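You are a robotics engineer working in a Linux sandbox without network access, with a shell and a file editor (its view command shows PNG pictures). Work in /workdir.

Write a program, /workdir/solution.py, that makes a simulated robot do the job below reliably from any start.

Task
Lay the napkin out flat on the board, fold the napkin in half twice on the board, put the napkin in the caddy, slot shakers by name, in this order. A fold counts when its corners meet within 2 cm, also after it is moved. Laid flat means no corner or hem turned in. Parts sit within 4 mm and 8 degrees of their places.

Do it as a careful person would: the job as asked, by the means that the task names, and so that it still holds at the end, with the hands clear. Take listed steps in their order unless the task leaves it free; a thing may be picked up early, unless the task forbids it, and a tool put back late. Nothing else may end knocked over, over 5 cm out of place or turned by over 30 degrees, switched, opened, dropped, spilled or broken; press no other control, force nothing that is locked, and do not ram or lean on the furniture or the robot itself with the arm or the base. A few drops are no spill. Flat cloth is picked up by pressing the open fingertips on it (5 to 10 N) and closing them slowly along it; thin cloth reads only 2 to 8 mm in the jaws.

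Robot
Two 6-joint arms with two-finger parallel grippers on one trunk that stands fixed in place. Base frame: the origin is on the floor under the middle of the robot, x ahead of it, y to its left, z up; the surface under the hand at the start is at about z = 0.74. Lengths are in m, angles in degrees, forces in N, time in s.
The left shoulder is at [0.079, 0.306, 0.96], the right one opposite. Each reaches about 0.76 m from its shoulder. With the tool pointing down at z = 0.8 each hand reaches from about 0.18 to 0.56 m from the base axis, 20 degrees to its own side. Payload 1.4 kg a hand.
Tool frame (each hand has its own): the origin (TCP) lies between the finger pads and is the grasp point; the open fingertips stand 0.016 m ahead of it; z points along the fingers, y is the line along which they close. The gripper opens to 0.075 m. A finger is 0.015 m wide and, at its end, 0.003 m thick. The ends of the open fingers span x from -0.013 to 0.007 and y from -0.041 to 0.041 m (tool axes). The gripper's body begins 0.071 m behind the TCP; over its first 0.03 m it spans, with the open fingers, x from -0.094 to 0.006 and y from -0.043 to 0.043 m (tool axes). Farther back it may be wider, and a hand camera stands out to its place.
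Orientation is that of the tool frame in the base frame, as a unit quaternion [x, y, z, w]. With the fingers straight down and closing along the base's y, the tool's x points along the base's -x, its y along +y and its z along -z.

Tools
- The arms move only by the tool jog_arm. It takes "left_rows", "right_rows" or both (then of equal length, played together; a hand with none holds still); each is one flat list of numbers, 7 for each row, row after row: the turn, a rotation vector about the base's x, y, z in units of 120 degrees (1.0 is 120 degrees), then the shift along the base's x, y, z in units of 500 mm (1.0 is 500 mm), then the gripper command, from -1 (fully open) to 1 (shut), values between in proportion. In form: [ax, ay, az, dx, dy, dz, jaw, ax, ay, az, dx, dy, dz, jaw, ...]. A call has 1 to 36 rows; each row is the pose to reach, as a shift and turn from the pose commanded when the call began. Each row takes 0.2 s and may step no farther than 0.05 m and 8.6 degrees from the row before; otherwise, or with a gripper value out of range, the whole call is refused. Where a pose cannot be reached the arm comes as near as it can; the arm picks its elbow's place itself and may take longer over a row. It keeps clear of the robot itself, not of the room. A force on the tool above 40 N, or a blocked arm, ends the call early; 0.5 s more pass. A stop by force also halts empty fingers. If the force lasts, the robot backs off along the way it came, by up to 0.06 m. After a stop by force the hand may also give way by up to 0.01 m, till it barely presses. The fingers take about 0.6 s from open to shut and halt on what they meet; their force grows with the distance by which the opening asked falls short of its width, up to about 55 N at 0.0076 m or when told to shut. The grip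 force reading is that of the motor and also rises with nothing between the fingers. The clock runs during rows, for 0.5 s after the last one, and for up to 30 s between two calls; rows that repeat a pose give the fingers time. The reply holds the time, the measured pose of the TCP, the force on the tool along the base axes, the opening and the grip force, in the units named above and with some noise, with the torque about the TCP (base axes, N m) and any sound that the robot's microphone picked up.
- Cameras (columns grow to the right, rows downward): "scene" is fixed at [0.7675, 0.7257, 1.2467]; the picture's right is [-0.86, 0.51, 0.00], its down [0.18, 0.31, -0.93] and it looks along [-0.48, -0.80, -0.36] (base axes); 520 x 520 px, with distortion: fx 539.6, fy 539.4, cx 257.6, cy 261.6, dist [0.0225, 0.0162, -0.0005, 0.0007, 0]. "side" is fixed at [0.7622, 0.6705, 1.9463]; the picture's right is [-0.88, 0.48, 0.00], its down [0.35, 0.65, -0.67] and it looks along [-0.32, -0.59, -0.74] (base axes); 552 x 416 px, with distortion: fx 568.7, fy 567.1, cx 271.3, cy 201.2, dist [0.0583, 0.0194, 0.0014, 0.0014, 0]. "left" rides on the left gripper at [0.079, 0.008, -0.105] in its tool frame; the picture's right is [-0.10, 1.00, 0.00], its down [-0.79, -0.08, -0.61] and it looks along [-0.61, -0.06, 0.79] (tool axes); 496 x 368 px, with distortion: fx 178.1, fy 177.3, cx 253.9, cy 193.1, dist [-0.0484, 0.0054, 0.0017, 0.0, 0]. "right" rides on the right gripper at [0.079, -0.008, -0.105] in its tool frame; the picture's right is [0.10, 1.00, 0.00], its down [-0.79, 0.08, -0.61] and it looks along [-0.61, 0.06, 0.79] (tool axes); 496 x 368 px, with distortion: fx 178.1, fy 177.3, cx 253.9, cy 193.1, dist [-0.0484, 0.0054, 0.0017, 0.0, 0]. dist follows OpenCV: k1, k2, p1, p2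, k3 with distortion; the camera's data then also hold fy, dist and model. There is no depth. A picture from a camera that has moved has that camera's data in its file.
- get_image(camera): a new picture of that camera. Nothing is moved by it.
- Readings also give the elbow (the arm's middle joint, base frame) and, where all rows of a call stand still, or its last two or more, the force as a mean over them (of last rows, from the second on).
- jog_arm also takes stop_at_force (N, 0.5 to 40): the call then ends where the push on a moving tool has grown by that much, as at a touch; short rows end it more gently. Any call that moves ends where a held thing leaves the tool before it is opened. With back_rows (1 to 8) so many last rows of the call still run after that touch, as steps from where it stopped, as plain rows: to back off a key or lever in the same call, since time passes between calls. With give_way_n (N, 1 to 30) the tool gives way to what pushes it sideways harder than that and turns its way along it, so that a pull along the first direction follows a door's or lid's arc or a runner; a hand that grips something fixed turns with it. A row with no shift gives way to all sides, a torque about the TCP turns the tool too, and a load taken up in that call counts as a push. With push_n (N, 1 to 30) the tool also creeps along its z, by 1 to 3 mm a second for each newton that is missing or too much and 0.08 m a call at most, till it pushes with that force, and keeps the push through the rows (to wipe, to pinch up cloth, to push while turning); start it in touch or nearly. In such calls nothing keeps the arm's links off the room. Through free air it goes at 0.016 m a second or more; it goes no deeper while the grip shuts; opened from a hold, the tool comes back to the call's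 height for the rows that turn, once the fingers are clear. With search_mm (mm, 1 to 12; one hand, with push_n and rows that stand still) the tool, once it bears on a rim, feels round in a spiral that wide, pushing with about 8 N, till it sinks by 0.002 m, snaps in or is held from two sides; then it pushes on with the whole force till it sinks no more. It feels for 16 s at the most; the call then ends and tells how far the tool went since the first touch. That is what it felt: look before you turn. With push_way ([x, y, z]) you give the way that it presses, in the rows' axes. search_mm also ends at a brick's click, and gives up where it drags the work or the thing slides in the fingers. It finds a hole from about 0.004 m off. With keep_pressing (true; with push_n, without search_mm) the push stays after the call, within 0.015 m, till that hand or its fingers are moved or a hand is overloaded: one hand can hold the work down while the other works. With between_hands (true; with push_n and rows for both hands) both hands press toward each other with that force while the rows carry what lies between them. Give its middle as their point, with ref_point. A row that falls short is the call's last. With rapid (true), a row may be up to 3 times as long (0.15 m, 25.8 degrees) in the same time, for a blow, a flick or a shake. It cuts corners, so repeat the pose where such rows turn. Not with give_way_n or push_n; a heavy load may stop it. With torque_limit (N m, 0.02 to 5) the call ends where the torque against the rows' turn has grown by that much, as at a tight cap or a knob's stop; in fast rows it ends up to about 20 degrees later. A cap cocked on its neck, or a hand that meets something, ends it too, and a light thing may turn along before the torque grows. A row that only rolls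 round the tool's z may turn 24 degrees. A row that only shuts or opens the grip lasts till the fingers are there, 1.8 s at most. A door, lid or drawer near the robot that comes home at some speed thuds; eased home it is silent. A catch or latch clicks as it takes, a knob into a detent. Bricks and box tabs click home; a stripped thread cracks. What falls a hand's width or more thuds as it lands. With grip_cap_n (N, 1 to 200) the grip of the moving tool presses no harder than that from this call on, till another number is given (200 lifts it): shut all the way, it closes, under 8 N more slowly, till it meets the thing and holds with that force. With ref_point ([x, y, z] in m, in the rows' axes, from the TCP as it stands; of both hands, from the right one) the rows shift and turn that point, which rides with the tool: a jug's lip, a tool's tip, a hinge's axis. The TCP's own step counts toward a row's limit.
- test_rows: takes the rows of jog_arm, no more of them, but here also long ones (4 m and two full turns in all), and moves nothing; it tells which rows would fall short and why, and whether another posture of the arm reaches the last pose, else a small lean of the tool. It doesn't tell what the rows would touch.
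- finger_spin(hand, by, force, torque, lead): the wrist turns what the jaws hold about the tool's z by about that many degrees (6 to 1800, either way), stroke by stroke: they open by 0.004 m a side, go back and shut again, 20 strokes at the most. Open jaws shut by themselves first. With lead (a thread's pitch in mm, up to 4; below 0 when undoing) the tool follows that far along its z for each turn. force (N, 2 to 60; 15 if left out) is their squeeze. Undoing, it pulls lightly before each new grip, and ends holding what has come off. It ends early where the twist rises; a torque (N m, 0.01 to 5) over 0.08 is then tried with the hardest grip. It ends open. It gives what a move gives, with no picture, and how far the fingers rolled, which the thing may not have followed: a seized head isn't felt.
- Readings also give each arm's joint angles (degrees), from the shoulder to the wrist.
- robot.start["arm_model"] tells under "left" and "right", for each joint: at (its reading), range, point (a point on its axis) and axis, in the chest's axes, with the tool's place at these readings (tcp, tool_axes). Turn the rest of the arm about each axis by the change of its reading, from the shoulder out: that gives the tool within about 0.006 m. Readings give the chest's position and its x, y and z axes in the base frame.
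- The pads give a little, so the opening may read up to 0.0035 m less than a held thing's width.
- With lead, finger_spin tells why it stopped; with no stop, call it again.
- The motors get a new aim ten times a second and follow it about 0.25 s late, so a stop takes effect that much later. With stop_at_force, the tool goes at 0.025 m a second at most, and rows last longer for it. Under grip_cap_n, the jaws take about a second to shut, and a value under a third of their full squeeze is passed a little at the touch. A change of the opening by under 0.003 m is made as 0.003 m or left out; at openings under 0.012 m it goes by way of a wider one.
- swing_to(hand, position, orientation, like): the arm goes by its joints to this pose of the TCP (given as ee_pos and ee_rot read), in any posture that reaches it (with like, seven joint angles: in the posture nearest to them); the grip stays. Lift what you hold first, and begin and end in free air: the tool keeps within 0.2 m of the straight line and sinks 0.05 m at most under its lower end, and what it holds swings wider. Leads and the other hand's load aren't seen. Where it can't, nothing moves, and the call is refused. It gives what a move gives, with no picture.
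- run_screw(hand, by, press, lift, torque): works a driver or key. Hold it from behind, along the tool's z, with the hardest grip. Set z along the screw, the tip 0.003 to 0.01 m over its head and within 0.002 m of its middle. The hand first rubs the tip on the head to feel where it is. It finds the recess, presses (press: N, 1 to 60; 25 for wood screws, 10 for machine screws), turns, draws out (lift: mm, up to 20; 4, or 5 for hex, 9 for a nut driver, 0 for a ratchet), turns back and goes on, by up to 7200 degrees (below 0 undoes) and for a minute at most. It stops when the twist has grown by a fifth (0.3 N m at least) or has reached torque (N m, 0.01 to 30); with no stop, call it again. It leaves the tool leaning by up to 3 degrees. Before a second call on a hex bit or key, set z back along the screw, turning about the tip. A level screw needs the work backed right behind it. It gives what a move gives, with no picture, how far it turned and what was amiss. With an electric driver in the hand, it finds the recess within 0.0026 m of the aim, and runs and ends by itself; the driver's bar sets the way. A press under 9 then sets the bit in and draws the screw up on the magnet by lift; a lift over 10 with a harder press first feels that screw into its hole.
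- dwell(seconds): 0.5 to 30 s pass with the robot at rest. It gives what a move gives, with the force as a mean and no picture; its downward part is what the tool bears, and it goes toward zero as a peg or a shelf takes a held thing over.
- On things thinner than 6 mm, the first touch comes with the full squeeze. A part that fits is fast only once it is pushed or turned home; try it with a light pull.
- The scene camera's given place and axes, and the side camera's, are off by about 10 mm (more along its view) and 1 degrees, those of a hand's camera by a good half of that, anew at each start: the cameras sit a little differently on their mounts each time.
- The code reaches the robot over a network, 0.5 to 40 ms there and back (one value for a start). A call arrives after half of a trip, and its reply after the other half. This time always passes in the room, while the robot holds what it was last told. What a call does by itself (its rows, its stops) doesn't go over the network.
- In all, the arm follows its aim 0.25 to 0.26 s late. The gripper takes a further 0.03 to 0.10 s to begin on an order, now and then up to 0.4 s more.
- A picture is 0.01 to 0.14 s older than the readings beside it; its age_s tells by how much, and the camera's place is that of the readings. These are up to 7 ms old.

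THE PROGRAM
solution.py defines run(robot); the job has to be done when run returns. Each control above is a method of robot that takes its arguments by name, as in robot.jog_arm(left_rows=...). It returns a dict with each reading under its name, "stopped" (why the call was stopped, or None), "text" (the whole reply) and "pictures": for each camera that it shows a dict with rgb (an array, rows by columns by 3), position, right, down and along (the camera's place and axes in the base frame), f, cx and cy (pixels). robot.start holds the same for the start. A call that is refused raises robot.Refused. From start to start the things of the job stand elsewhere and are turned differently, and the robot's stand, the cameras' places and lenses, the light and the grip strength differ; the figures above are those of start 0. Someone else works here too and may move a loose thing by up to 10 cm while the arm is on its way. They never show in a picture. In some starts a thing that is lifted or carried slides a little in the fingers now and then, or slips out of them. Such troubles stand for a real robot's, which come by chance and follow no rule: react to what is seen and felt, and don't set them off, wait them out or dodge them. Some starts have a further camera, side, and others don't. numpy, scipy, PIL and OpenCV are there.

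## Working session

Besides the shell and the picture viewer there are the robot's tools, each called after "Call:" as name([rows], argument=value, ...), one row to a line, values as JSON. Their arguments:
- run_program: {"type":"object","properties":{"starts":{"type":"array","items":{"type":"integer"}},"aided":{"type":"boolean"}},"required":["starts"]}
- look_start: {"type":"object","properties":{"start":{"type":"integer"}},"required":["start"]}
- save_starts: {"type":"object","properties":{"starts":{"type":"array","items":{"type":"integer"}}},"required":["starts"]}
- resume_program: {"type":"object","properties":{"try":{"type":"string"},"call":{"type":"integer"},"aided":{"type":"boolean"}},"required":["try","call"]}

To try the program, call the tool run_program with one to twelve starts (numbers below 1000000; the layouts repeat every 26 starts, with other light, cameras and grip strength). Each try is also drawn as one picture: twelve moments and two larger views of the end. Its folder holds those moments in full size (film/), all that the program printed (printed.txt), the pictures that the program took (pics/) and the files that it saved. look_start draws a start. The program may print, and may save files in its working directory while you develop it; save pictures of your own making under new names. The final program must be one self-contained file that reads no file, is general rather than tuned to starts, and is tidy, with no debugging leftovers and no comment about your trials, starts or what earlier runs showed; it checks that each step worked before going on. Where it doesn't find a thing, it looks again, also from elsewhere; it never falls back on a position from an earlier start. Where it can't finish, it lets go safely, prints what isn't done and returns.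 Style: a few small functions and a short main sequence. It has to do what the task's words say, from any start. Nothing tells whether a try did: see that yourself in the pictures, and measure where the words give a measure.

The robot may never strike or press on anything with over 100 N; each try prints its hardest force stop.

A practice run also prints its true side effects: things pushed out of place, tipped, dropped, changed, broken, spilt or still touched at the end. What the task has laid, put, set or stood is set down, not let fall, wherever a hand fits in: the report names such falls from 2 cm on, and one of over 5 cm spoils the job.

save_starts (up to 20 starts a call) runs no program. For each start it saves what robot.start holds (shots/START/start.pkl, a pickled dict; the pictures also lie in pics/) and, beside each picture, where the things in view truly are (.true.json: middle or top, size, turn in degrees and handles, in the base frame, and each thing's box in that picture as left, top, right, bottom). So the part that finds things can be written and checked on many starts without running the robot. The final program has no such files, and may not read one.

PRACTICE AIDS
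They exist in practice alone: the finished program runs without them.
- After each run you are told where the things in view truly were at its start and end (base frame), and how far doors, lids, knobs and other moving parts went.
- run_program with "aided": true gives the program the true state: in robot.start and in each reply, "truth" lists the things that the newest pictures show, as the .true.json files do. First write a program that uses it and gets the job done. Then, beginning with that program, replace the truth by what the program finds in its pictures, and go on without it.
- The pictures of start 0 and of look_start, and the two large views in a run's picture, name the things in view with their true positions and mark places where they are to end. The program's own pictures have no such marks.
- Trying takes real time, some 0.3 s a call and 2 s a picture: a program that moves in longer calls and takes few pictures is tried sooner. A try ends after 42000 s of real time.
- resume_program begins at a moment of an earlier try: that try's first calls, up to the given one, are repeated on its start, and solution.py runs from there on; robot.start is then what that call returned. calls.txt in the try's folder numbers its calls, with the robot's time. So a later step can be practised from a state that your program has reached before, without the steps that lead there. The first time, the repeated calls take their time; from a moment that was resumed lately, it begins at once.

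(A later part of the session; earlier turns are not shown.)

View /workdir/tmp/m.png

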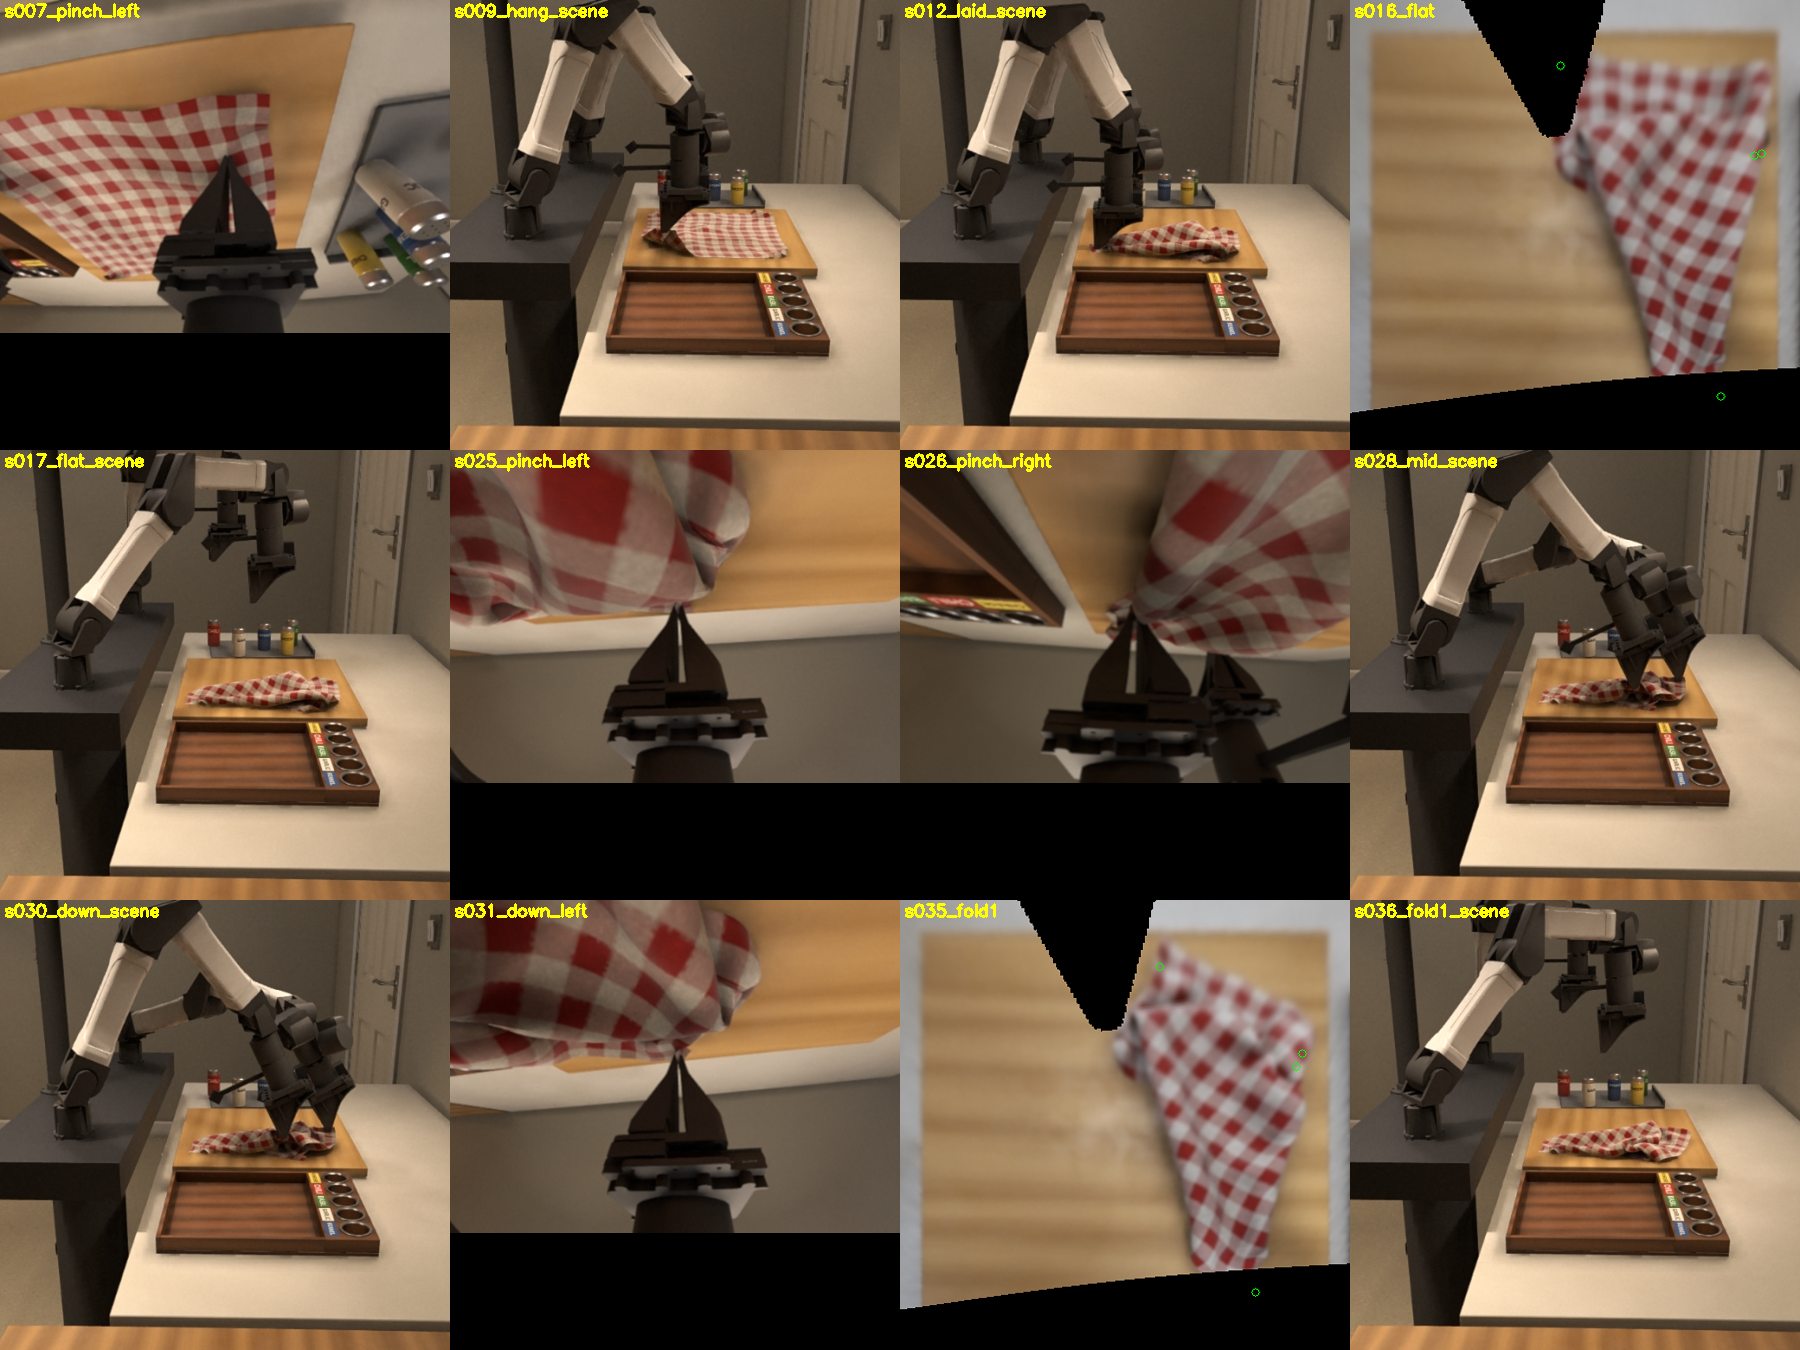

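```bash
cd /workdir; ls; wc -l parts/* dev/* exp/*; cat build.sh; cat parts/10_geometry.py
```

```text
__pycache__
build.sh
dev
exp
parts
pics
runs
shots
show.py
solution.py
start0
tmp
    126 parts/10_geometry.py
    188 parts/20_view.py
     91 parts/30_world.py
    127 parts/40_rig.py
      0 dev/__pycache__
     20 dev/cam.py
     49 dev/debug.py
     50 dev/edg.py
     40 dev/kin.py
     45 dev/mot.py
     87 exp/common.py
     22 exp/e1.py
     20 exp/e2.py
    865 total
#!/bin/bash
# usage: build.sh [experiment file]; without one, builds the plain program
cd /workdir
if [ -n "$1" ]; then cat parts/*.py dev/debug.py "$@" > solution.py; else cat parts/*.py > solution.py; fi
python3 -m py_compile solution.py && wc -l solution.py
"""Lay a napkin flat, fold it twice, put it in the caddy and slot the shakers by name."""
import cv2
import numpy as np
from scipy import ndimage
from scipy.spatial.transform import Rotation

HANDS = ("left", "right")
UP = np.array([0.0, 0.0, 1.0])
TABLE_Z = 0.74
BOARD_SIZE = np.array([0.38, 0.40, 0.022])
CADDY_SIZE = np.array([0.33, 0.26, 0.03])
BOARD_Z = TABLE_Z + BOARD_SIZE[2]
FULL_OPENING = 0.075
TIP = np.array([0.0, 0.0, 0.016])                  # between the fingertips, in tool axes
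FINGER_POINT = np.array([0.004, 0.039, 0.016])     # the point of an open finger that its camera sees
CAMERA_PLACE = np.array([0.079, 0.0, -0.105])


class Unfinished(Exception):
    """A step could not be done."""


# ---------------------------------------------------------------- geometry

def unit(v):
    v = np.asarray(v, float)
    return v / (np.linalg.norm(v, axis=-1, keepdims=True) + 1e-12)


def at_height(xy, z):
    return np.array([xy[0], xy[1], z])


def turn(rotvec):
    return cv2.Rodrigues(np.asarray(rotvec, float))[0]


def rotvec_of(R):
    return Rotation.from_matrix(R).as_rotvec()


def direction(degrees):
    return np.array([np.cos(np.radians(degrees)), np.sin(np.radians(degrees)), 0.0])


def heading_of(v):
    return np.degrees(np.arctan2(v[1], v[0]))


def wrap(degrees, period=360):
    return (degrees + period / 2) % period - period / 2


def pose(position, R=None):
    T = np.eye(4)
    T[:3, 3] = position
    if R is not None:
        T[:3, :3] = R
    return T


def apply(T, points):
    return np.asarray(points, float) @ T[:3, :3].T + T[:3, 3]


def shifted(T, step):
    return pose(T[:3, 3] + step, T[:3, :3])


def nudged(T, twist):
    return pose(T[:3, 3] + twist[:3], turn(twist[3:]) @ T[:3, :3])


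def tool_pose(point, heading, tilt=0.0, held=TIP):
    """The tool with its point `held` at `point`, its fingers leaning by `tilt` toward `heading`."""
    R = turn(np.radians(heading) * UP) @ turn([0, -np.radians(tilt), 0]) @ np.diag([-1.0, 1.0, -1.0])
    return pose(point - R @ held, R)


class Arm:
    """The kinematics of one arm, with the errors by which it differs from its readings."""

    JOINTS = [0, 1, 3, 4, 5, 6]
    # Spread of: joint offsets, sag of three joints, shift and lean of the base, shift and turn of the camera.
    ERROR_SPREAD = np.r_[np.radians([1, 1, 1, 2, 2, 2.5]), [0.02, 0.02, 0.05], [0.006] * 3, [0.008, 0.015],
                         [0.006, 0.006, 0.015], [0.012] * 3]

    def __init__(self, model, chest):
        self.home = np.radians(model["at"])[self.JOINTS]
        self.limits = np.radians(model["range"])[self.JOINTS]
        self.points = np.array(model["point"])[self.JOINTS] + chest
        self.axes = unit(np.array(model["axis"])[self.JOINTS])
        self.tool = pose(np.add(model["tcp"], chest), Rotation.from_matrix(np.transpose(model["tool_axes"])).as_matrix())
        self.base = self.points[0]

    def chain(self, q):
        T, points, axes = np.eye(4), [], []
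        for point, axis, angle in zip(self.points, self.axes, q - self.home):
            points.append(apply(T, point))
            axes.append(T[:3, :3] @ axis)
            R = turn(axis * angle)
            T = T @ pose(point - R @ point, R)
        return T @ self.tool, np.array(points), np.array(axes)

    def correction(self, q, errors):
        """The transform from the tool's pose as read to its true pose."""
        read, points, axes = self.chain(q)
        lever = ((points[5] + 0.05 * read[:3, 2] - points[1:4]) * np.cross(axes[1:4], UP)).sum(1)
        true = self.chain(q + errors[:6] + np.r_[0, errors[6:9] * lever, 0, 0])[0]
        R = turn([errors[12], errors[13], 0])
        return pose(self.base - R @ self.base + errors[9:12], R) @ true @ np.linalg.inv(read)

    def solve(self, target, margin=0.03):
        """Joint angles for a pose, and by how far (m) they miss it."""
        offset = target[:3, 3] - self.base
        q = np.array([np.arctan2(offset[1], offset[0]) * self.axes[0, 2], 0.4, 1.4, 1.0, 1.57, 0.0])
        for _ in range(30):
            T, points, axes = self.chain(q)
            error = np.r_[target[:3, 3] - T[:3, 3], 0.2 * rotvec_of(target[:3, :3] @ T[:3, :3].T)]
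            jacobian = np.vstack([np.cross(axes, T[:3, 3] - points).T, 0.2 * axes.T])
            step = np.linalg.solve(jacobian.T @ jacobian + 2e-4 * np.eye(6), jacobian.T @ error)
            moved = np.clip(q + step * min(1, 0.6 / (np.abs(step).max() + 1e-9)), *(self.limits + [margin, -margin]).T)
            if np.abs(moved - q).max() < 1e-3:
                break
            q = moved
        return q, np.linalg.norm(error)wc: dev/__pycache__: Is a directory
```

```bash
cd /workdir; cat parts/20_view.py parts/30_world.py
```

```text
# ---------------------------------------------------------------- pictures

def sample(image, uv):
    uv = np.asarray(uv, np.float32)
    flat = uv if uv.ndim == 3 else uv.reshape(-1, 1, 2)
    values = cv2.remap(image, flat, None, cv2.INTER_LINEAR, borderMode=cv2.BORDER_CONSTANT)
    return values.reshape(uv.shape[:-1] + image.shape[2:])


def tones(rgb):
    """Brightness, and the logs of red over green and of green over blue."""
    logs = np.log(np.maximum(rgb, 0) + 4)
    return rgb.max(-1), logs[..., 0] - logs[..., 1], logs[..., 1] - logs[..., 2]


def is_board(rgb):
    value, red, yellow = tones(rgb)
    return (value > 45) & (yellow > 0.14) & (red > 0.06) & (red < 0.08 + 0.75 * yellow)


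def is_caddy(rgb):
    value, red, yellow = tones(rgb)
    return (value > 15) & (red > 0.15) & (yellow > 0.04) & (red > 0.08 + 0.75 * yellow)


def is_table(rgb):
    value, red, yellow = tones(rgb)
    return (value > 55) & (np.abs(red) < 0.11) & (np.abs(yellow) < 0.14)


class View:
    """A picture and the pose of the camera that took it."""

    def __init__(self, picture):
        self.rgb = picture["rgb"].astype(np.float32)
        self.focal = np.array([picture["f"], picture.get("fy", picture["f"])])
        self.centre = np.array([picture["cx"], picture["cy"]])
        self.dist = np.array(picture.get("dist", np.zeros(5)), float)
        axes = np.transpose([picture["right"], picture["down"], picture["along"]])
        self.pose = pose(picture["position"], Rotation.from_matrix(axes).as_matrix())
        self.free = np.ones(self.rgb.shape[:2], np.float32)

    @property
    def place(self):
        return self.pose[:3, 3]

    def project(self, points, T=None):
        T = self.pose if T is None else T
        local = (np.asarray(points) - T[:3, 3]) @ T[:3, :3]
        x, y = np.moveaxis(local[..., :2] / np.maximum(local[..., 2:], 1e-3), -1, 0)
        k1, k2, p1, p2, k3 = self.dist
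        r = np.minimum(x * x + y * y, 5)
        scale = 1 + r * (k1 + r * (k2 + r * k3))
        bent = [x * scale + 2 * p1 * x * y + p2 * (r + 2 * x * x), y * scale + p1 * (r + 2 * y * y) + 2 * p2 * x * y]
        return np.stack(bent, -1) * self.focal + self.centre

    def rays(self, uv):
        flat = ((np.asarray(uv, float) - self.centre) / self.focal).reshape(-1, 1, 2)
        flat = cv2.undistortPointsIter(flat, np.eye(3), self.dist, None, None, (3, 30, 1e-9)).reshape(-1, 2)
        return np.c_[flat, np.ones(len(flat))] @ self.pose[:3, :3].T

    def on_plane(self, uv, z):
        rays = self.rays(uv)
        return self.place + rays * ((z - self.place[2]) / rays[:, 2:])

    def colours(self, points):
        """The colour at each point, and whether the point is in free view."""
        uv = self.project(points)
        return sample(self.rgb, uv), sample(self.free, uv) > 0.99

    def hide(self, points, margin=3):
        """Marks the hull of these points as covered."""
        hull = cv2.convexHull(np.clip(self.project(points), -2000, 2000).astype(np.int32))
        cv2.fillConvexPoly(self.free, hull, 0)
        cv2.polylines(self.free, [hull], True, 0, 2 * margin)

    def hide_gripper(self, tool, opening, margin=3):
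        for side in (-1, 1):
            inner = opening / 2
            tip = [[x, side * (inner + y), 0.016] for x in (-0.013, 0.006) for y in (0, 0.003)]
            root = [[x, side * (inner + y), -0.071] for x in (-0.094, 0.006) for y in (0, 0.024)]
            self.hide(apply(tool, tip + root), margin)
        body = [[x, y, z] for x in (-0.094, 0.006) for y in (-0.05, 0.05) for z in (-0.066, -0.13)]
        self.hide(apply(tool, body), margin)


class Grid:
    """A level raster on which pictures are laid out as seen from above; rows run along x, columns along y."""

    def __init__(self, middle, size, step):
        self.step = step
        self.origin = np.asarray(middle[:2]) - np.asarray(size[:2]) / 2
        self.shape = tuple(np.round(np.asarray(size[:2]) / step).astype(int) + 1)
        self.xy = self.place(np.stack(np.indices(self.shape), -1))

    def place(self, cell):
        return self.origin + np.asarray(cell) * self.step

    def cell(self, xy):
        return (np.asarray(xy)[..., :2] - self.origin) / self.step

    def picture(self, view, z):
        return view.colours(np.dstack([self.xy, np.full(self.shape, z)]))

    def peak(self, score):
        return self.place(np.unravel_index(np.argmax(score), self.shape))


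def white_of(view):
    """The colour cast of a camera, taken from the pale table top."""
    rgb, seen = Grid((0.5, 0), (0.5, 1.6), 0.01).picture(view, TABLE_Z)
    rgb = rgb[seen & (rgb.max(-1) < 250)]
    rgb = rgb[rgb[:, 2] > np.percentile(rgb[:, 2], 85)]
    colour = np.median(rgb / rgb[:, 1:2], axis=0)
    return colour.astype(np.float32)


def find_rectangle(views, belongs, size, near=None):
    """The rough middle of a rectangle of this size and colour that has bare table around it."""
    grid = Grid((0.45, 0), (1.0, 2.0), 0.005)
    inside, around = np.zeros(grid.shape), np.zeros(grid.shape)
    for view in views:
        rgb, seen = grid.picture(view, BOARD_Z)
        inside += seen * (belongs(rgb) - 1.0 * is_table(rgb))
        around += seen * (is_table(rgb) - 1.0 * belongs(rgb))

    def total(image, extra):
        window = np.round((size[:2] + extra) / grid.step).astype(int)
        return ndimage.uniform_filter(image, window, mode="constant") * window.prod()

    score = total(inside, 0) + 2 * (total(around, 0.06) - total(around, 0))
    if near is not None:
        score[np.linalg.norm(grid.xy - near, axis=-1) > 0.55] = 0
    return grid.peak(score) if score.max() > 0.25 * size[:2].prod() / grid.step ** 2 else None


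def box_outline(size, eye, count=36):
    """Points on the outline of a box as seen from `eye`, with their outward and lengthwise directions."""
    rows = []
    for axis, sign in ((0, 1), (0, -1), (1, 1), (1, -1)):
        out, along = sign * np.eye(3)[axis], np.eye(3)[1 - axis]
        middle = out * size[axis] / 2
        middle = middle + UP * (0 if (eye - middle) @ out > 0 else size[2])
        rows += [(middle + s * size[1 - axis] * along, out, along) for s in np.linspace(-0.47, 0.47, count)]
    return np.moveaxis(np.array(rows), 1, 0)


def find_edges(view, points, outward, along, belongs, reach):
    """Seeks the step from a thing's colour to the table's across each outline point."""
    uv = view.project(points)
    tangent = unit(view.project(points + 1e-3 * along) - uv)
    normal = tangent[:, ::-1] * [-1, 1]
    normal *= np.sign(((view.project(points + 1e-3 * outward) - uv) * normal).sum(1))[:, None]
    steps = np.arange(-reach - 4, reach + 4.1, 0.5)
    line = uv[:, None] + steps[:, None] * normal[:, None]
    rgb = sum(sample(view.rgb, line + k * tangent[:, None]) for k in (-1.5, 0, 1.5)) / 3
    free = sample(view.free, line) > 0.99
    signal = rgb @ ([1, 1, -2] if belongs is is_board else [0, -1, 0])
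    drop = -ndimage.gaussian_filter1d(signal, 1.8, axis=1, order=1)
    fits = np.roll(belongs(rgb) & free, 5, 1) & np.roll(is_table(rgb) & free, -5, 1)
    fits &= (drop > 1.5) & (drop >= np.roll(drop, 1, 1)) & (drop >= np.roll(drop, -1, 1))
    fits[:, :8] = fits[:, -8:] = False
    found = fits.any(1) & ((points - view.place) @ view.pose[:3, 2] > 0.03)
    best = np.where(fits, drop, 0).argmax(1)[found]
    before, peak, after = (drop[found, best + k] for k in (-1, 0, 1))
    offset = steps[best] + 0.25 * (before - after) / (before - 2 * peak + after - 1e-9)
    return found, uv[found] + offset[:, None] * normal[found], normal[found]


def find_fingertip(brightness, near):
    """The point of the dark finger that stands near this pixel."""
    left, top = np.round(near).astype(int) - [30, 28]
    patch = cv2.GaussianBlur(brightness, (0, 0), 0.6)[top:top + 70, left:left + 60]
    patch = cv2.resize(patch, None, fx=4, fy=4, interpolation=cv2.INTER_CUBIC)
    dark, behind = np.percentile(patch, 4), np.median(patch[:110])
    for _ in range(2):
        labels, count = ndimage.label(patch < (dark + behind) / 2)
        feet = np.bincount(labels[-1], minlength=count + 1)[1:]
        if not feet.any():
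            return None
        rows, columns = np.nonzero(labels == 1 + feet.argmax())
        row, column = rows.min(), columns[rows < rows.min() + 8].mean()
        if row < 16 or not 12 < column < 228:
            return None
        behind = np.median(patch[row - 14:row - 8, int(column) - 12:int(column) + 12])
    return np.array([left + column / 4 - 0.375, top + row / 4 - 0.5]) if behind > dark + 40 else None


# ---------------------------------------------------------------- calibration

class World:
    """Estimates the arms' errors and the poses of board and caddy together, from the hands' pictures."""

    PARTS = {"left": slice(0, 20), "right": slice(20, 40), "board": slice(40, 43), "caddy": slice(43, 46)}
    BOXES = {"board": (BOARD_SIZE, is_board), "caddy": (CADDY_SIZE, is_caddy)}
    PLAY = np.r_[[0.001] * 3, [0.003] * 3]          # what the joints' play adds to one picture
    LOST = np.array([0.025, 0.025, 0.06])

    def __init__(self, start):
        self.arms = {hand: Arm(start["arm_model"][hand], start["chest position"]) for hand in HANDS}
        self.state = np.zeros(46)
        self.covariance = np.diag(np.r_[Arm.ERROR_SPREAD, Arm.ERROR_SPREAD, self.LOST, self.LOST] ** 2)

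    def reset(self, name, xy):
        part = self.PARTS[name]
        self.state[part] = [xy[0], xy[1], 0]
        self.covariance[part, :] = self.covariance[:, part] = 0
        self.covariance[part, part] = np.diag(self.LOST ** 2)

    def frame(self, name, state=None):
        """The frame of the board or caddy, at the middle of its underside."""
        x, y, yaw = (self.state if state is None else state)[self.PARTS[name]]
        return pose([x, y, TABLE_Z], turn(yaw * UP))

    def correction(self, hand, q, state=None):
        return self.arms[hand].correction(q, (self.state if state is None else state)[self.PARTS[hand]])

    def mount(self, hand, state=None):
        """The true camera in the frame of the camera as given."""
        errors = (self.state if state is None else state)[self.PARTS[hand]]
        return pose(errors[14:17], turn(errors[17:20]))

    def update(self, measure, parts, rounds):
        """An iterated Kalman update. `measure(state, round)` gives a residual function of the state and the play."""
        prior = np.r_[self.state, np.zeros(6)]
        information = np.zeros((52, 52))
        information[:46, :46] = np.linalg.inv(self.covariance)
        information[46:, 46:] = np.diag(self.PLAY ** -2.0)
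        active = np.r_[tuple(self.PARTS[part] for part in parts) + (slice(46, 52),)]
        state, total = prior.copy(), information
        for scale in rounds:
            residual = measure(state, scale)
            for _ in range(3):
                error = residual(state)
                jacobian = np.zeros((len(error), 52))
                for k in active:
                    jacobian[:, k] = (residual(state + 1e-5 * np.eye(52)[k]) - error) / 1e-5
                weighted = jacobian.T / (1 + (error / scale) ** 2)
                total = information + weighted @ jacobian
                state -= np.linalg.solve(total, weighted @ error + information @ (state - prior))
        self.state, self.covariance = state[:46], np.linalg.inv(total)[:46, :46]
        return state

    def register(self, hand, view, q, rough=False):
        """Fits a hand's picture to the outlines of board and caddy; returns the count of edge points on each."""
        given, counts = view.pose, {}

        def camera(state):
            return nudged(self.correction(hand, q, state) @ given @ self.mount(hand, state), state[46:])

        def measure(state, scale):
            view.pose, edges = camera(state), {}
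            for name, (size, belongs) in self.BOXES.items():
                T = self.frame(name, state)
                points, outward, along = box_outline(size, apply(np.linalg.inv(T), view.place))
                found, uv, normal = find_edges(view, apply(T, points), outward @ T[:3, :3].T, along @ T[:3, :3].T,
                                               belongs, round(6 * scale))
                edges[name], counts[name] = (points[found], uv, normal), found.sum()

            def residual(state):
                T = camera(state)
                return np.concatenate([((view.project(apply(self.frame(name, state), points), T) - uv) * normal).sum(1)
                                       for name, (points, uv, normal) in edges.items()])
            return residual

        view.pose = camera(self.update(measure, (hand, "board", "caddy"), (5, 3, 1.5, 0.5) if rough else (1.5, 0.5)))
        return counts

    def register_fingers(self, hand, view, tool_in_camera, brightness):
        """Fits the camera's mount to where it sees the open fingertips; returns whether it saw both."""
        points = apply(tool_in_camera, [FINGER_POINT * [1, -1, 1], FINGER_POINT])
        seen = [find_fingertip(brightness, uv) for uv in view.project(points, self.mount(hand))]
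        if any(tip is None for tip in seen):
            return False
        self.update(lambda *_: lambda state: 2 * (view.project(points, self.mount(hand, state)) - seen).ravel(),
                    (hand,), (100,))
        return True
```

```bash
cd /workdir; cat parts/40_rig.py dev/debug.py exp/common.py; cat exp/e1.py exp/e2.py
```

```text
# ---------------------------------------------------------------- moving and looking

def between(A, B, share):
    step = rotvec_of(B[:3, :3] @ A[:3, :3].T)
    return nudged(A, share * np.r_[B[:3, 3] - A[:3, 3], step])


def other(hand):
    return HANDS[hand == "left"]


def side_of(hand):
    return 1 if hand == "left" else -1


class Rig:
    """The robot, commanded and read in true poses."""

    def __init__(self, robot):
        self.robot, self.reading = robot, robot.start
        self.world = World(robot.start)
        self.openings = {hand: robot.start[hand + "_finger_gap"] for hand in HANDS}
        self.whites = {name: white_of(View(picture)) for name, picture in robot.start["pictures"].items()}

    def joints(self, hand):
        return np.radians(self.reading[hand + "_joint angles"])[Arm.JOINTS]

    def read_pose(self, hand):
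        return pose(self.reading[hand + "_ee_pos"], Rotation.from_quat(self.reading[hand + "_ee_rot"]).as_matrix())

    def tool(self, hand):
        return self.world.correction(hand, self.joints(hand)) @ self.read_pose(hand)

    def tip(self, hand):
        return apply(self.tool(hand), TIP)

    def gap(self, hand):
        return self.reading[hand + "_finger_gap"]

    def bearing(self, hand, point):
        return heading_of(np.subtract(point[:2], self.world.arms[hand].base[:2]))

    def distance(self, hand, point):
        return np.linalg.norm(np.subtract(point[:2], self.world.arms[hand].base[:2]))

    def as_read(self, hand, target):
        """The reading that belongs to a true pose."""
        return np.linalg.inv(self.world.correction(hand, self.world.arms[hand].solve(target)[0])) @ target

    def reaches(self, hand, target):
        return self.world.arms[hand].solve(self.as_read(hand, target), 0.06)[1] < 0.001

    def eased(self, hand, target):
        """The pose, leaned outward about the fingertips by as little as brings it within reach."""
        tip = apply(target, TIP)
        axis = np.cross(direction(self.bearing(hand, tip)), UP)
        for lean in np.radians(np.arange(0, 72, 3)):
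            R = turn(axis * lean) @ target[:3, :3]
            if self.reaches(hand, pose(tip - R @ TIP, R)):
                return pose(tip - R @ TIP, R)
        return target

    def jog(self, steps, **options):
        """Plays rows of (shift and turn, opening) for each hand."""
        rows = {}
        for hand, hand_steps in steps.items():
            rows[hand + "_rows"] = [float(value) for twist, opening in hand_steps for value in
                                    (*np.degrees(twist[3:]) / 120, *twist[:3] / 0.5, 1 - 2 * opening / FULL_OPENING)]
            self.openings[hand] = hand_steps[-1][1]
        self.reading = self.robot.jog_arm(**rows, **options)
        return self.reading["stopped"]

    def go(self, paths, speed=0.2, **options):
        """Moves the hands together through their poses; returns why the move was stopped, if it was."""
        paths = {hand: [self.read_pose(hand)] + [self.as_read(hand, self.eased(hand, T))
                                                 for T in np.reshape(path, (-1, 4, 4))] for hand, path in paths.items()}
        poses = {hand: [] for hand in paths}
        for k in range(1, len(next(iter(paths.values())))):
            legs = {hand: path[k - 1:k + 1] for hand, path in paths.items()}
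            count = max(max(np.linalg.norm((B - A)[:3, 3]) / (0.2 * speed),
                            np.linalg.norm(rotvec_of(B[:3, :3] @ A[:3, :3].T)) / 0.135) for A, B in legs.values())
            for hand, (A, B) in legs.items():
                poses[hand] += [between(A, B, share) for share in np.linspace(0, 1, int(count) + 2)[1:]]
        origins = {hand: path[0] for hand, path in paths.items()}
        while next(iter(poses.values())):
            steps = {}
            for hand, A in origins.items():
                part, poses[hand] = poses[hand][:36], poses[hand][36:]
                steps[hand] = [(np.r_[(T - A)[:3, 3], rotvec_of(T[:3, :3] @ A[:3, :3].T)], self.openings[hand])
                               for T in part]
                origins[hand] = part[-1]
            if self.jog(steps, **options):
                break
        return self.reading["stopped"]

    def settle(self, targets, tolerance=0.0015, tries=3):
        """Takes out what the joints' friction leaves of a move."""
        for _ in range(tries):
            off = {hand: T for hand, T in targets.items() if np.linalg.norm((self.tool(hand) - T)[:3, 3]) > tolerance}
            if not off or self.go(off):
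                break

    def grip(self, openings, rows=1, wait=0, **options):
        """Changes the openings evenly over so many rows, with the hands at rest."""
        steps = {hand: [(np.zeros(6), value) for value in
                        np.r_[[self.openings[hand]] * wait, np.linspace(self.openings[hand], opening, rows + 1)[1:]]]
                 for hand, opening in openings.items()}
        return self.jog(steps, **options)

    def view_of(self, name, picture):
        view = View(picture)
        view.rgb /= self.whites[name]
        return view

    def look(self, hand, rough=False):
        """A picture from a hand's camera, with its true pose."""
        view = self.view_of(hand, self.robot.get_image(camera=hand)["pictures"][hand])
        given = view.pose
        view.tool_in_camera = np.linalg.inv(given) @ self.read_pose(hand)
        view.pose = given @ self.world.mount(hand)
        view.hide_gripper(self.read_pose(hand), self.gap(hand), 10 if rough else 3)
        view.pose = given
        view.edge_counts = self.world.register(hand, view, self.joints(hand), rough)
        view.tool = view.pose @ np.linalg.inv(self.world.mount(hand)) @ view.tool_in_camera
        return view


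# ---- development only
import pickle, os, time, sys, traceback
np.set_printoptions(suppress=True, linewidth=200, precision=3)
class Spy:
    def __init__(s, robot):
        s.r, s.start, s.Refused, s.n = robot, robot.start, robot.Refused, 0
        s.truth = robot.start.get("truth"); s.calls = []; s.t = 0
    def __getattr__(s, name):
        def call(**kw):
            r = getattr(s.r, name)(**kw); s.n += 1; s.t = r.get("t", s.t)
            if r.get("truth"): s.truth = r["truth"]
            if r.get("stopped"): log("STOPPED", r["stopped"])
            for k in r:
                if "reach" in k or "short" in k: log(k, r[k])
            s.calls.append((name, kw, {k: v for k, v in r.items() if k != "pictures"}))
            return r
        return call
SPY = [None]
def log(*a):
    with open("log.txt", "a") as f: print("[%d %.0fs]" % (SPY[0].n, SPY[0].t), *a, file=f)
def truth(name, key="centre"):
    return np.array([t[key] for t in SPY[0].truth if t["name"] == name and key in t][0])
def snap(tag, cams=("scene",)):
    for c in cams:
        if c in ("side",) and c not in SIDE: continue
        im = SPY[0].get_image(camera=c)["pictures"][c]["rgb"]
        cv2.imwrite("s%03d_%s_%s.png" % (SPY[0].n, tag, c), im[..., ::-1])
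    t = [t for t in SPY[0].truth or [] if t["name"] == "napkin"]
    if t: log("snap", tag, t[0]["own_corners"], {k: v for k, v in t[0].items() if k not in ("own_corners", "corners", "name")})
SIDE = ["side"]
def keep(tag, obj):
    pickle.dump(obj, open("k%03d_%s.pkl" % (SPY[0].n, tag), "wb"))
def checkpoint(rig, **extra):
    pickle.dump(({k: v for k, v in rig.__dict__.items() if k not in ("robot", "world")}, rig.world.state, rig.world.covariance, extra), open("cp%03d.pkl" % SPY[0].n, "wb"))
    log("checkpoint")
def restore(robot, path, start):
    class R0: pass
    r0 = R0(); r0.start = pickle.load(open("/workdir/shots/%d/start.pkl" % start, "rb"))
    rig = Rig(r0); d, rig.world.state, rig.world.covariance, extra = pickle.load(open(path, "rb"))
    rig.__dict__.update(d); rig.robot = robot
    if 'left_ee_pos' in robot.start: rig.reading = robot.start
    return rig, extra
def run(robot):
    SPY[0] = Spy(robot)
    try: experiment(SPY[0])
    except Exception: log(traceback.format_exc())
    finally: pickle.dump(SPY[0].calls, open("calls.pkl", "wb"))

def view_pose(rig, hand, point, heading, height=0.99):
    "hand pose whose camera sees `point` in the upper half of its picture"
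    for tilt in range(0, 40, 5):
        for z in (height, height - 0.03, height - 0.06):
            T = tool_pose(at_height(point, z), heading, tilt, held=np.zeros(3))
            ray = T[:3, :3] @ unit([-0.3, 0, 0.95]); c = apply(T, CAMERA_PLACE)
            T = shifted(T, at_height(point, BOARD_Z) - (c + ray * (BOARD_Z - c[2]) / ray[2]))
            if rig.reaches(hand, T): return T
def park_pose(rig, hand):
    return tool_pose(np.array([0.27, side_of(hand) * 0.42, 0.98]), side_of(hand) * 10)
def survey(rig):
    w = rig.world
    w.reset("board", truth("board", "top")); w.reset("caddy", truth("caddy", "top") + [0.036, 0, 0])
    for hand in HANDS:
        B = w.frame("board")[:3, 3]; views = []
        for k, (dh, z) in enumerate(((0, 0.99), (-45, 0.93), (45, 0.97), (0, 0.9))):
            T = view_pose(rig, hand, B, rig.bearing(hand, B) + dh, z)
            if T is None: log("no view", hand, dh); continue
            rig.go({hand: T, other(hand): park_pose(rig, other(hand))})
            views.append(rig.look(hand, rough=k < 2))
            if k == 1: log("fingers", w.register_fingers(hand, views[0], views[0].tool_in_camera, np.max([v.rgb.max(2) for v in views], 0)))
            log(hand, views[-1].edge_counts)
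        rig.go({hand: shifted(rig.tool(hand), 0.06 * UP)})
    log("state", w.state[40:], truth("board", "top"))
def reach_pose(rig, hand, point, heading=None, tilt0=0):
    heading = rig.bearing(hand, point) if heading is None else heading
    for tilt in range(tilt0, 45, 3):
        T = tool_pose(point, heading, tilt)
        if rig.reaches(hand, T) and rig.reaches(hand, shifted(T, 0.04 * UP)): return T
    log("unreachable", hand, point); return T
def pinch(rig, targets, opening=0.04, force=7):
    for h in targets: rig.openings[h] = opening
    rig.go({h: shifted(T, 0.07 * UP) for h, T in targets.items()})
    rig.go({h: shifted(T, 0.012 * UP) for h, T in targets.items()}, 0.1)
    rig.settle({h: shifted(T, 0.012 * UP) for h, T in targets.items()})
    for h in targets:
        rig.grip({h: opening}, rows=6, push_n=force, push_way=[0, 0, -1])
        log("touch", h, rig.tip(h), apply(targets[h], TIP), rig.reading[h + "_contact_force"])
        rig.grip({h: 0.0}, rows=int(opening / 0.004), wait=1, push_n=force, push_way=[0, 0, -1])
        log("shut", h, rig.tip(h), rig.gap(h), rig.reading[h + "_finger_force"], rig.reading[h + "_contact_force"])
def carry_pose(rig, hand, point, heading=None, tilt0=0):
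    heading = rig.bearing(hand, point) if heading is None else heading
    for tilt in range(tilt0, 80, 4):
        T = tool_pose(np.asarray(point, float), heading, tilt)
        if rig.reaches(hand, T): return T
    log("unreachable carry", hand, point); return T
def carry(rig, paths, headings, speed=0.1, tilt0=0):
    rig.go({h: [carry_pose(rig, h, p, headings[h], tilt0) for p in np.reshape(path, (-1, 3))] for h, path in paths.items()}, speed)

def overview(rig, tag, hand="right"):
    B = rig.world.frame("board")[:3, 3]
    rig.openings[hand] = 0.0
    rig.go({hand: view_pose(rig, hand, B, 0.0), other(hand): park_pose(rig, other(hand))})
    v = rig.look(hand); g = Grid(B, (0.44, 0.44), 0.001); rgb, seen = g.picture(v, BOARD_Z + 0.001)
    im = np.clip(rgb * seen[..., None], 0, 255).astype(np.uint8)[..., ::-1].copy()
    if SPY[0].truth:
        for c in truth("napkin", "own_corners"): cv2.circle(im, tuple(int(k) for k in g.cell(c)[::-1]), 4, (0, 255, 0), 1)
    cv2.imwrite("s%03d_%s.png" % (SPY[0].n, tag), im[::-1, ::-1]); snap(tag, ())
    return v

def close_up(rig, hand, point, tag, heading=None):
    heading = rig.bearing(hand, point) if heading is None else heading
    rig.openings[hand] = FULL_OPENING
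    rig.go({hand: tool_pose(at_height(point, BOARD_Z + 0.045) + 0.015 * direction(heading), heading)})
    v = rig.look(hand); im = np.clip(v.rgb, 0, 255).astype(np.uint8)[..., ::-1].copy()
    im = cv2.resize(im, None, fx=3, fy=3, interpolation=cv2.INTER_CUBIC)
    for u in v.project(truth("napkin", "own_corners")): cv2.circle(im, tuple(int(k) for k in (u + .5) * 3), 4, (0, 255, 0), 1)
    u = np.clip((v.project(point) * 3).astype(int), 200, 900)
    cv2.imwrite("s%03d_%s.png" % (SPY[0].n, tag), im[u[1] - 200:u[1] + 200, u[0] - 200:u[0] + 200])
def pinch2(rig, grasps, bite=0.03, force=7, tilt0=0):
    "grasps: hand -> (place of the inner finger, direction to the outer finger, heading)"
    T = {h: reach_pose(rig, h, at_height(p + out * bite / 2, BOARD_Z), hd, tilt0) for h, (p, out, hd) in grasps.items()}
    for h in T: rig.openings[h] = bite
    rig.go({h: [shifted(T[h], 0.07 * UP), shifted(T[h], 0.03 * UP)] for h in T})
    rig.go({h: shifted(T[h], 0.012 * UP) for h in T}, 0.1)
    rig.settle({h: shifted(T[h], 0.012 * UP) for h in T})
    rig.grip({h: bite for h in T}, rows=6, push_n=force, push_way=[0, 0, -1])
    log("touch", [((rig.tip(h) - apply(T[h], TIP)) * 1000).round(), rig.reading[h + "_contact_force"][2]] if len(T) == 1 else [((rig.tip(h) - apply(T[h], TIP)) * 1000).round() for h in T], "tilt", [round(np.degrees(np.arccos(-T[h][2, 2]))) for h in T])
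    ops = list(np.arange(bite, 0.0119, -0.0045)) + [0, 0]
    rig.jog({h: [(np.r_[-grasps[h][1] * (bite - o) / 2, 0, 0, 0], o) for o in ops] for h in T}, push_n=force, push_way=[0, 0, -1])
    log("shut", [(h, ((rig.tip(h) - at_height(grasps[h][0], BOARD_Z)) * 1000).round(), rig.gap(h), rig.reading[h + "_finger_force"]) for h in T])
def release(rig, outs, bite=0.04):
    rig.jog({h: [(np.r_[out * o / 2, 0, 0, 0], o) for o in (0.014, bite * 0.6, bite, bite)] for h, out in outs.items()})
    snap("open", ())
    rig.go({h: shifted(rig.tool(h), 0.08 * UP) for h in outs}, 0.1)
X, Y = np.eye(3)[:2]
def experiment(robot):
    rig = Rig(robot); survey(rig); checkpoint(rig)
    C = truth("napkin", "own_corners"); M = truth("napkin")
    P = {"right": C[0], "left": C[1]}
    T = {h: reach_pose(rig, h, at_height(p + 0.032 * unit(M - p), BOARD_Z)) for h, p in P.items()}
    pinch(rig, T, 0.05); snap("pinched", ("left", "right"))
    rig.go({h: shifted(T[h], 0.06 * UP) for h in HANDS}, 0.1); snap("lift", ("left", "right"))
    log([rig.gap(h) for h in HANDS])
    checkpoint(rig)
    B = truth("board", "top"); H = {h: -side_of(h) * 20 for h in HANDS}
    for w in (0.2, 0.22, 0.24):
        carry(rig, {h: [B[0] - 0.05, B[1] + side_of(h) * w / 2, 1.07] for h in HANDS}, H)
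        log([rig.tip(h) for h in HANDS], [rig.gap(h) for h in HANDS], [rig.reading[h + "_contact_force"] for h in HANDS])
        snap("hang", ("side",))
    snap("hang", ("left", "right", "scene"))
    carry(rig, {h: [[B[0] + x, B[1] + side_of(h) * 0.12, z] for x, z in ((-0.17, 1.07), (-0.17, 1.045), (-0.02, 0.9))] for h in HANDS}, H)
    snap("half", ("scene", "side"))
    carry(rig, {h: [[B[0] + x, B[1] + side_of(h) * 0.12, z] for x, z in ((0.1, 0.78), (0.125, 0.768))] for h in HANDS}, H)
    snap("laid", ("scene", "side"))
    rig.grip({h: 0.05 for h in HANDS}, 4)
    rig.go({h: [shifted(rig.tool(h), 0.06 * UP), park_pose(rig, h)] for h in HANDS}); snap("free", ("scene", "side"))
    checkpoint(rig)
def experiment(robot):
    rig, _ = restore(robot, "/workdir/runs/007_start7/cp051.pkl", 7)
    rig.go({h: shifted(rig.tool(h), 0.08 * UP) for h in HANDS}, 0.1)
    rig.go({h: park_pose(rig, h) for h in HANDS}); snap("start", ())
    C = truth("napkin", "own_corners"); B = truth("board", "top"); N = {"right": C[3], "left": C[2]}
    out = {h: side_of(h) * Y for h in HANDS}; H = {h: 0 for h in HANDS}
    pinch2(rig, {h: (N[h] + 0.012 * X - 0.038 * out[h], out[h], 0) for h in HANDS}); snap("pinch", ("left",))
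    w = 0.115
    carry(rig, {h: [[B[0] + x, B[1] + side_of(h) * w, z] for x, z in ((-0.12, 0.8), (0.0, 1.0), (0.13, 1.07))] for h in HANDS}, H); snap("hang", ("scene",))
    carry(rig, {h: [[B[0] + x, B[1] + side_of(h) * w, z] for x, z in ((0.17, 1.05), (0.02, 0.9), (-0.11, 0.78), (-0.15, 0.77))] for h in HANDS}, H); snap("laid", ("scene",))
    release(rig, out)
    overview(rig, "flat"); snap("flat", ("scene",)); checkpoint(rig)
    C = truth("napkin", "own_corners"); F = {"right": C[0], "left": C[1]}; N = {"right": C[3], "left": C[2]}
    pinch2(rig, {h: (F[h] - 0.012 * X - 0.038 * out[h], out[h], 0) for h in HANDS}, tilt0=30); snap("pinch", ("left", "right"))
    a = {h: rig.tip(h) for h in HANDS}; b = {h: at_height(N[h] + 0.012 * X - 0.038 * out[h], BOARD_Z + 0.01) for h in HANDS}
    arc = lambda L: {h: [a[h] + (b[h] - a[h]) * s + UP * z for s, z in L] for h in HANDS}
    carry(rig, arc(((0.03, 0.03), (0.2, 0.085), (0.5, 0.12))), H, tilt0=30); snap("mid", ("scene",)); log([rig.gap(h) for h in HANDS])
    carry(rig, arc(((0.8, 0.085), (0.97, 0.03), (1, 0))), H, tilt0=30); snap("down", ("scene", "left")); log([rig.tip(h) for h in HANDS])
    release(rig, out)
    overview(rig, "fold1"); snap("fold1", ("scene",)); checkpoint(rig)
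```

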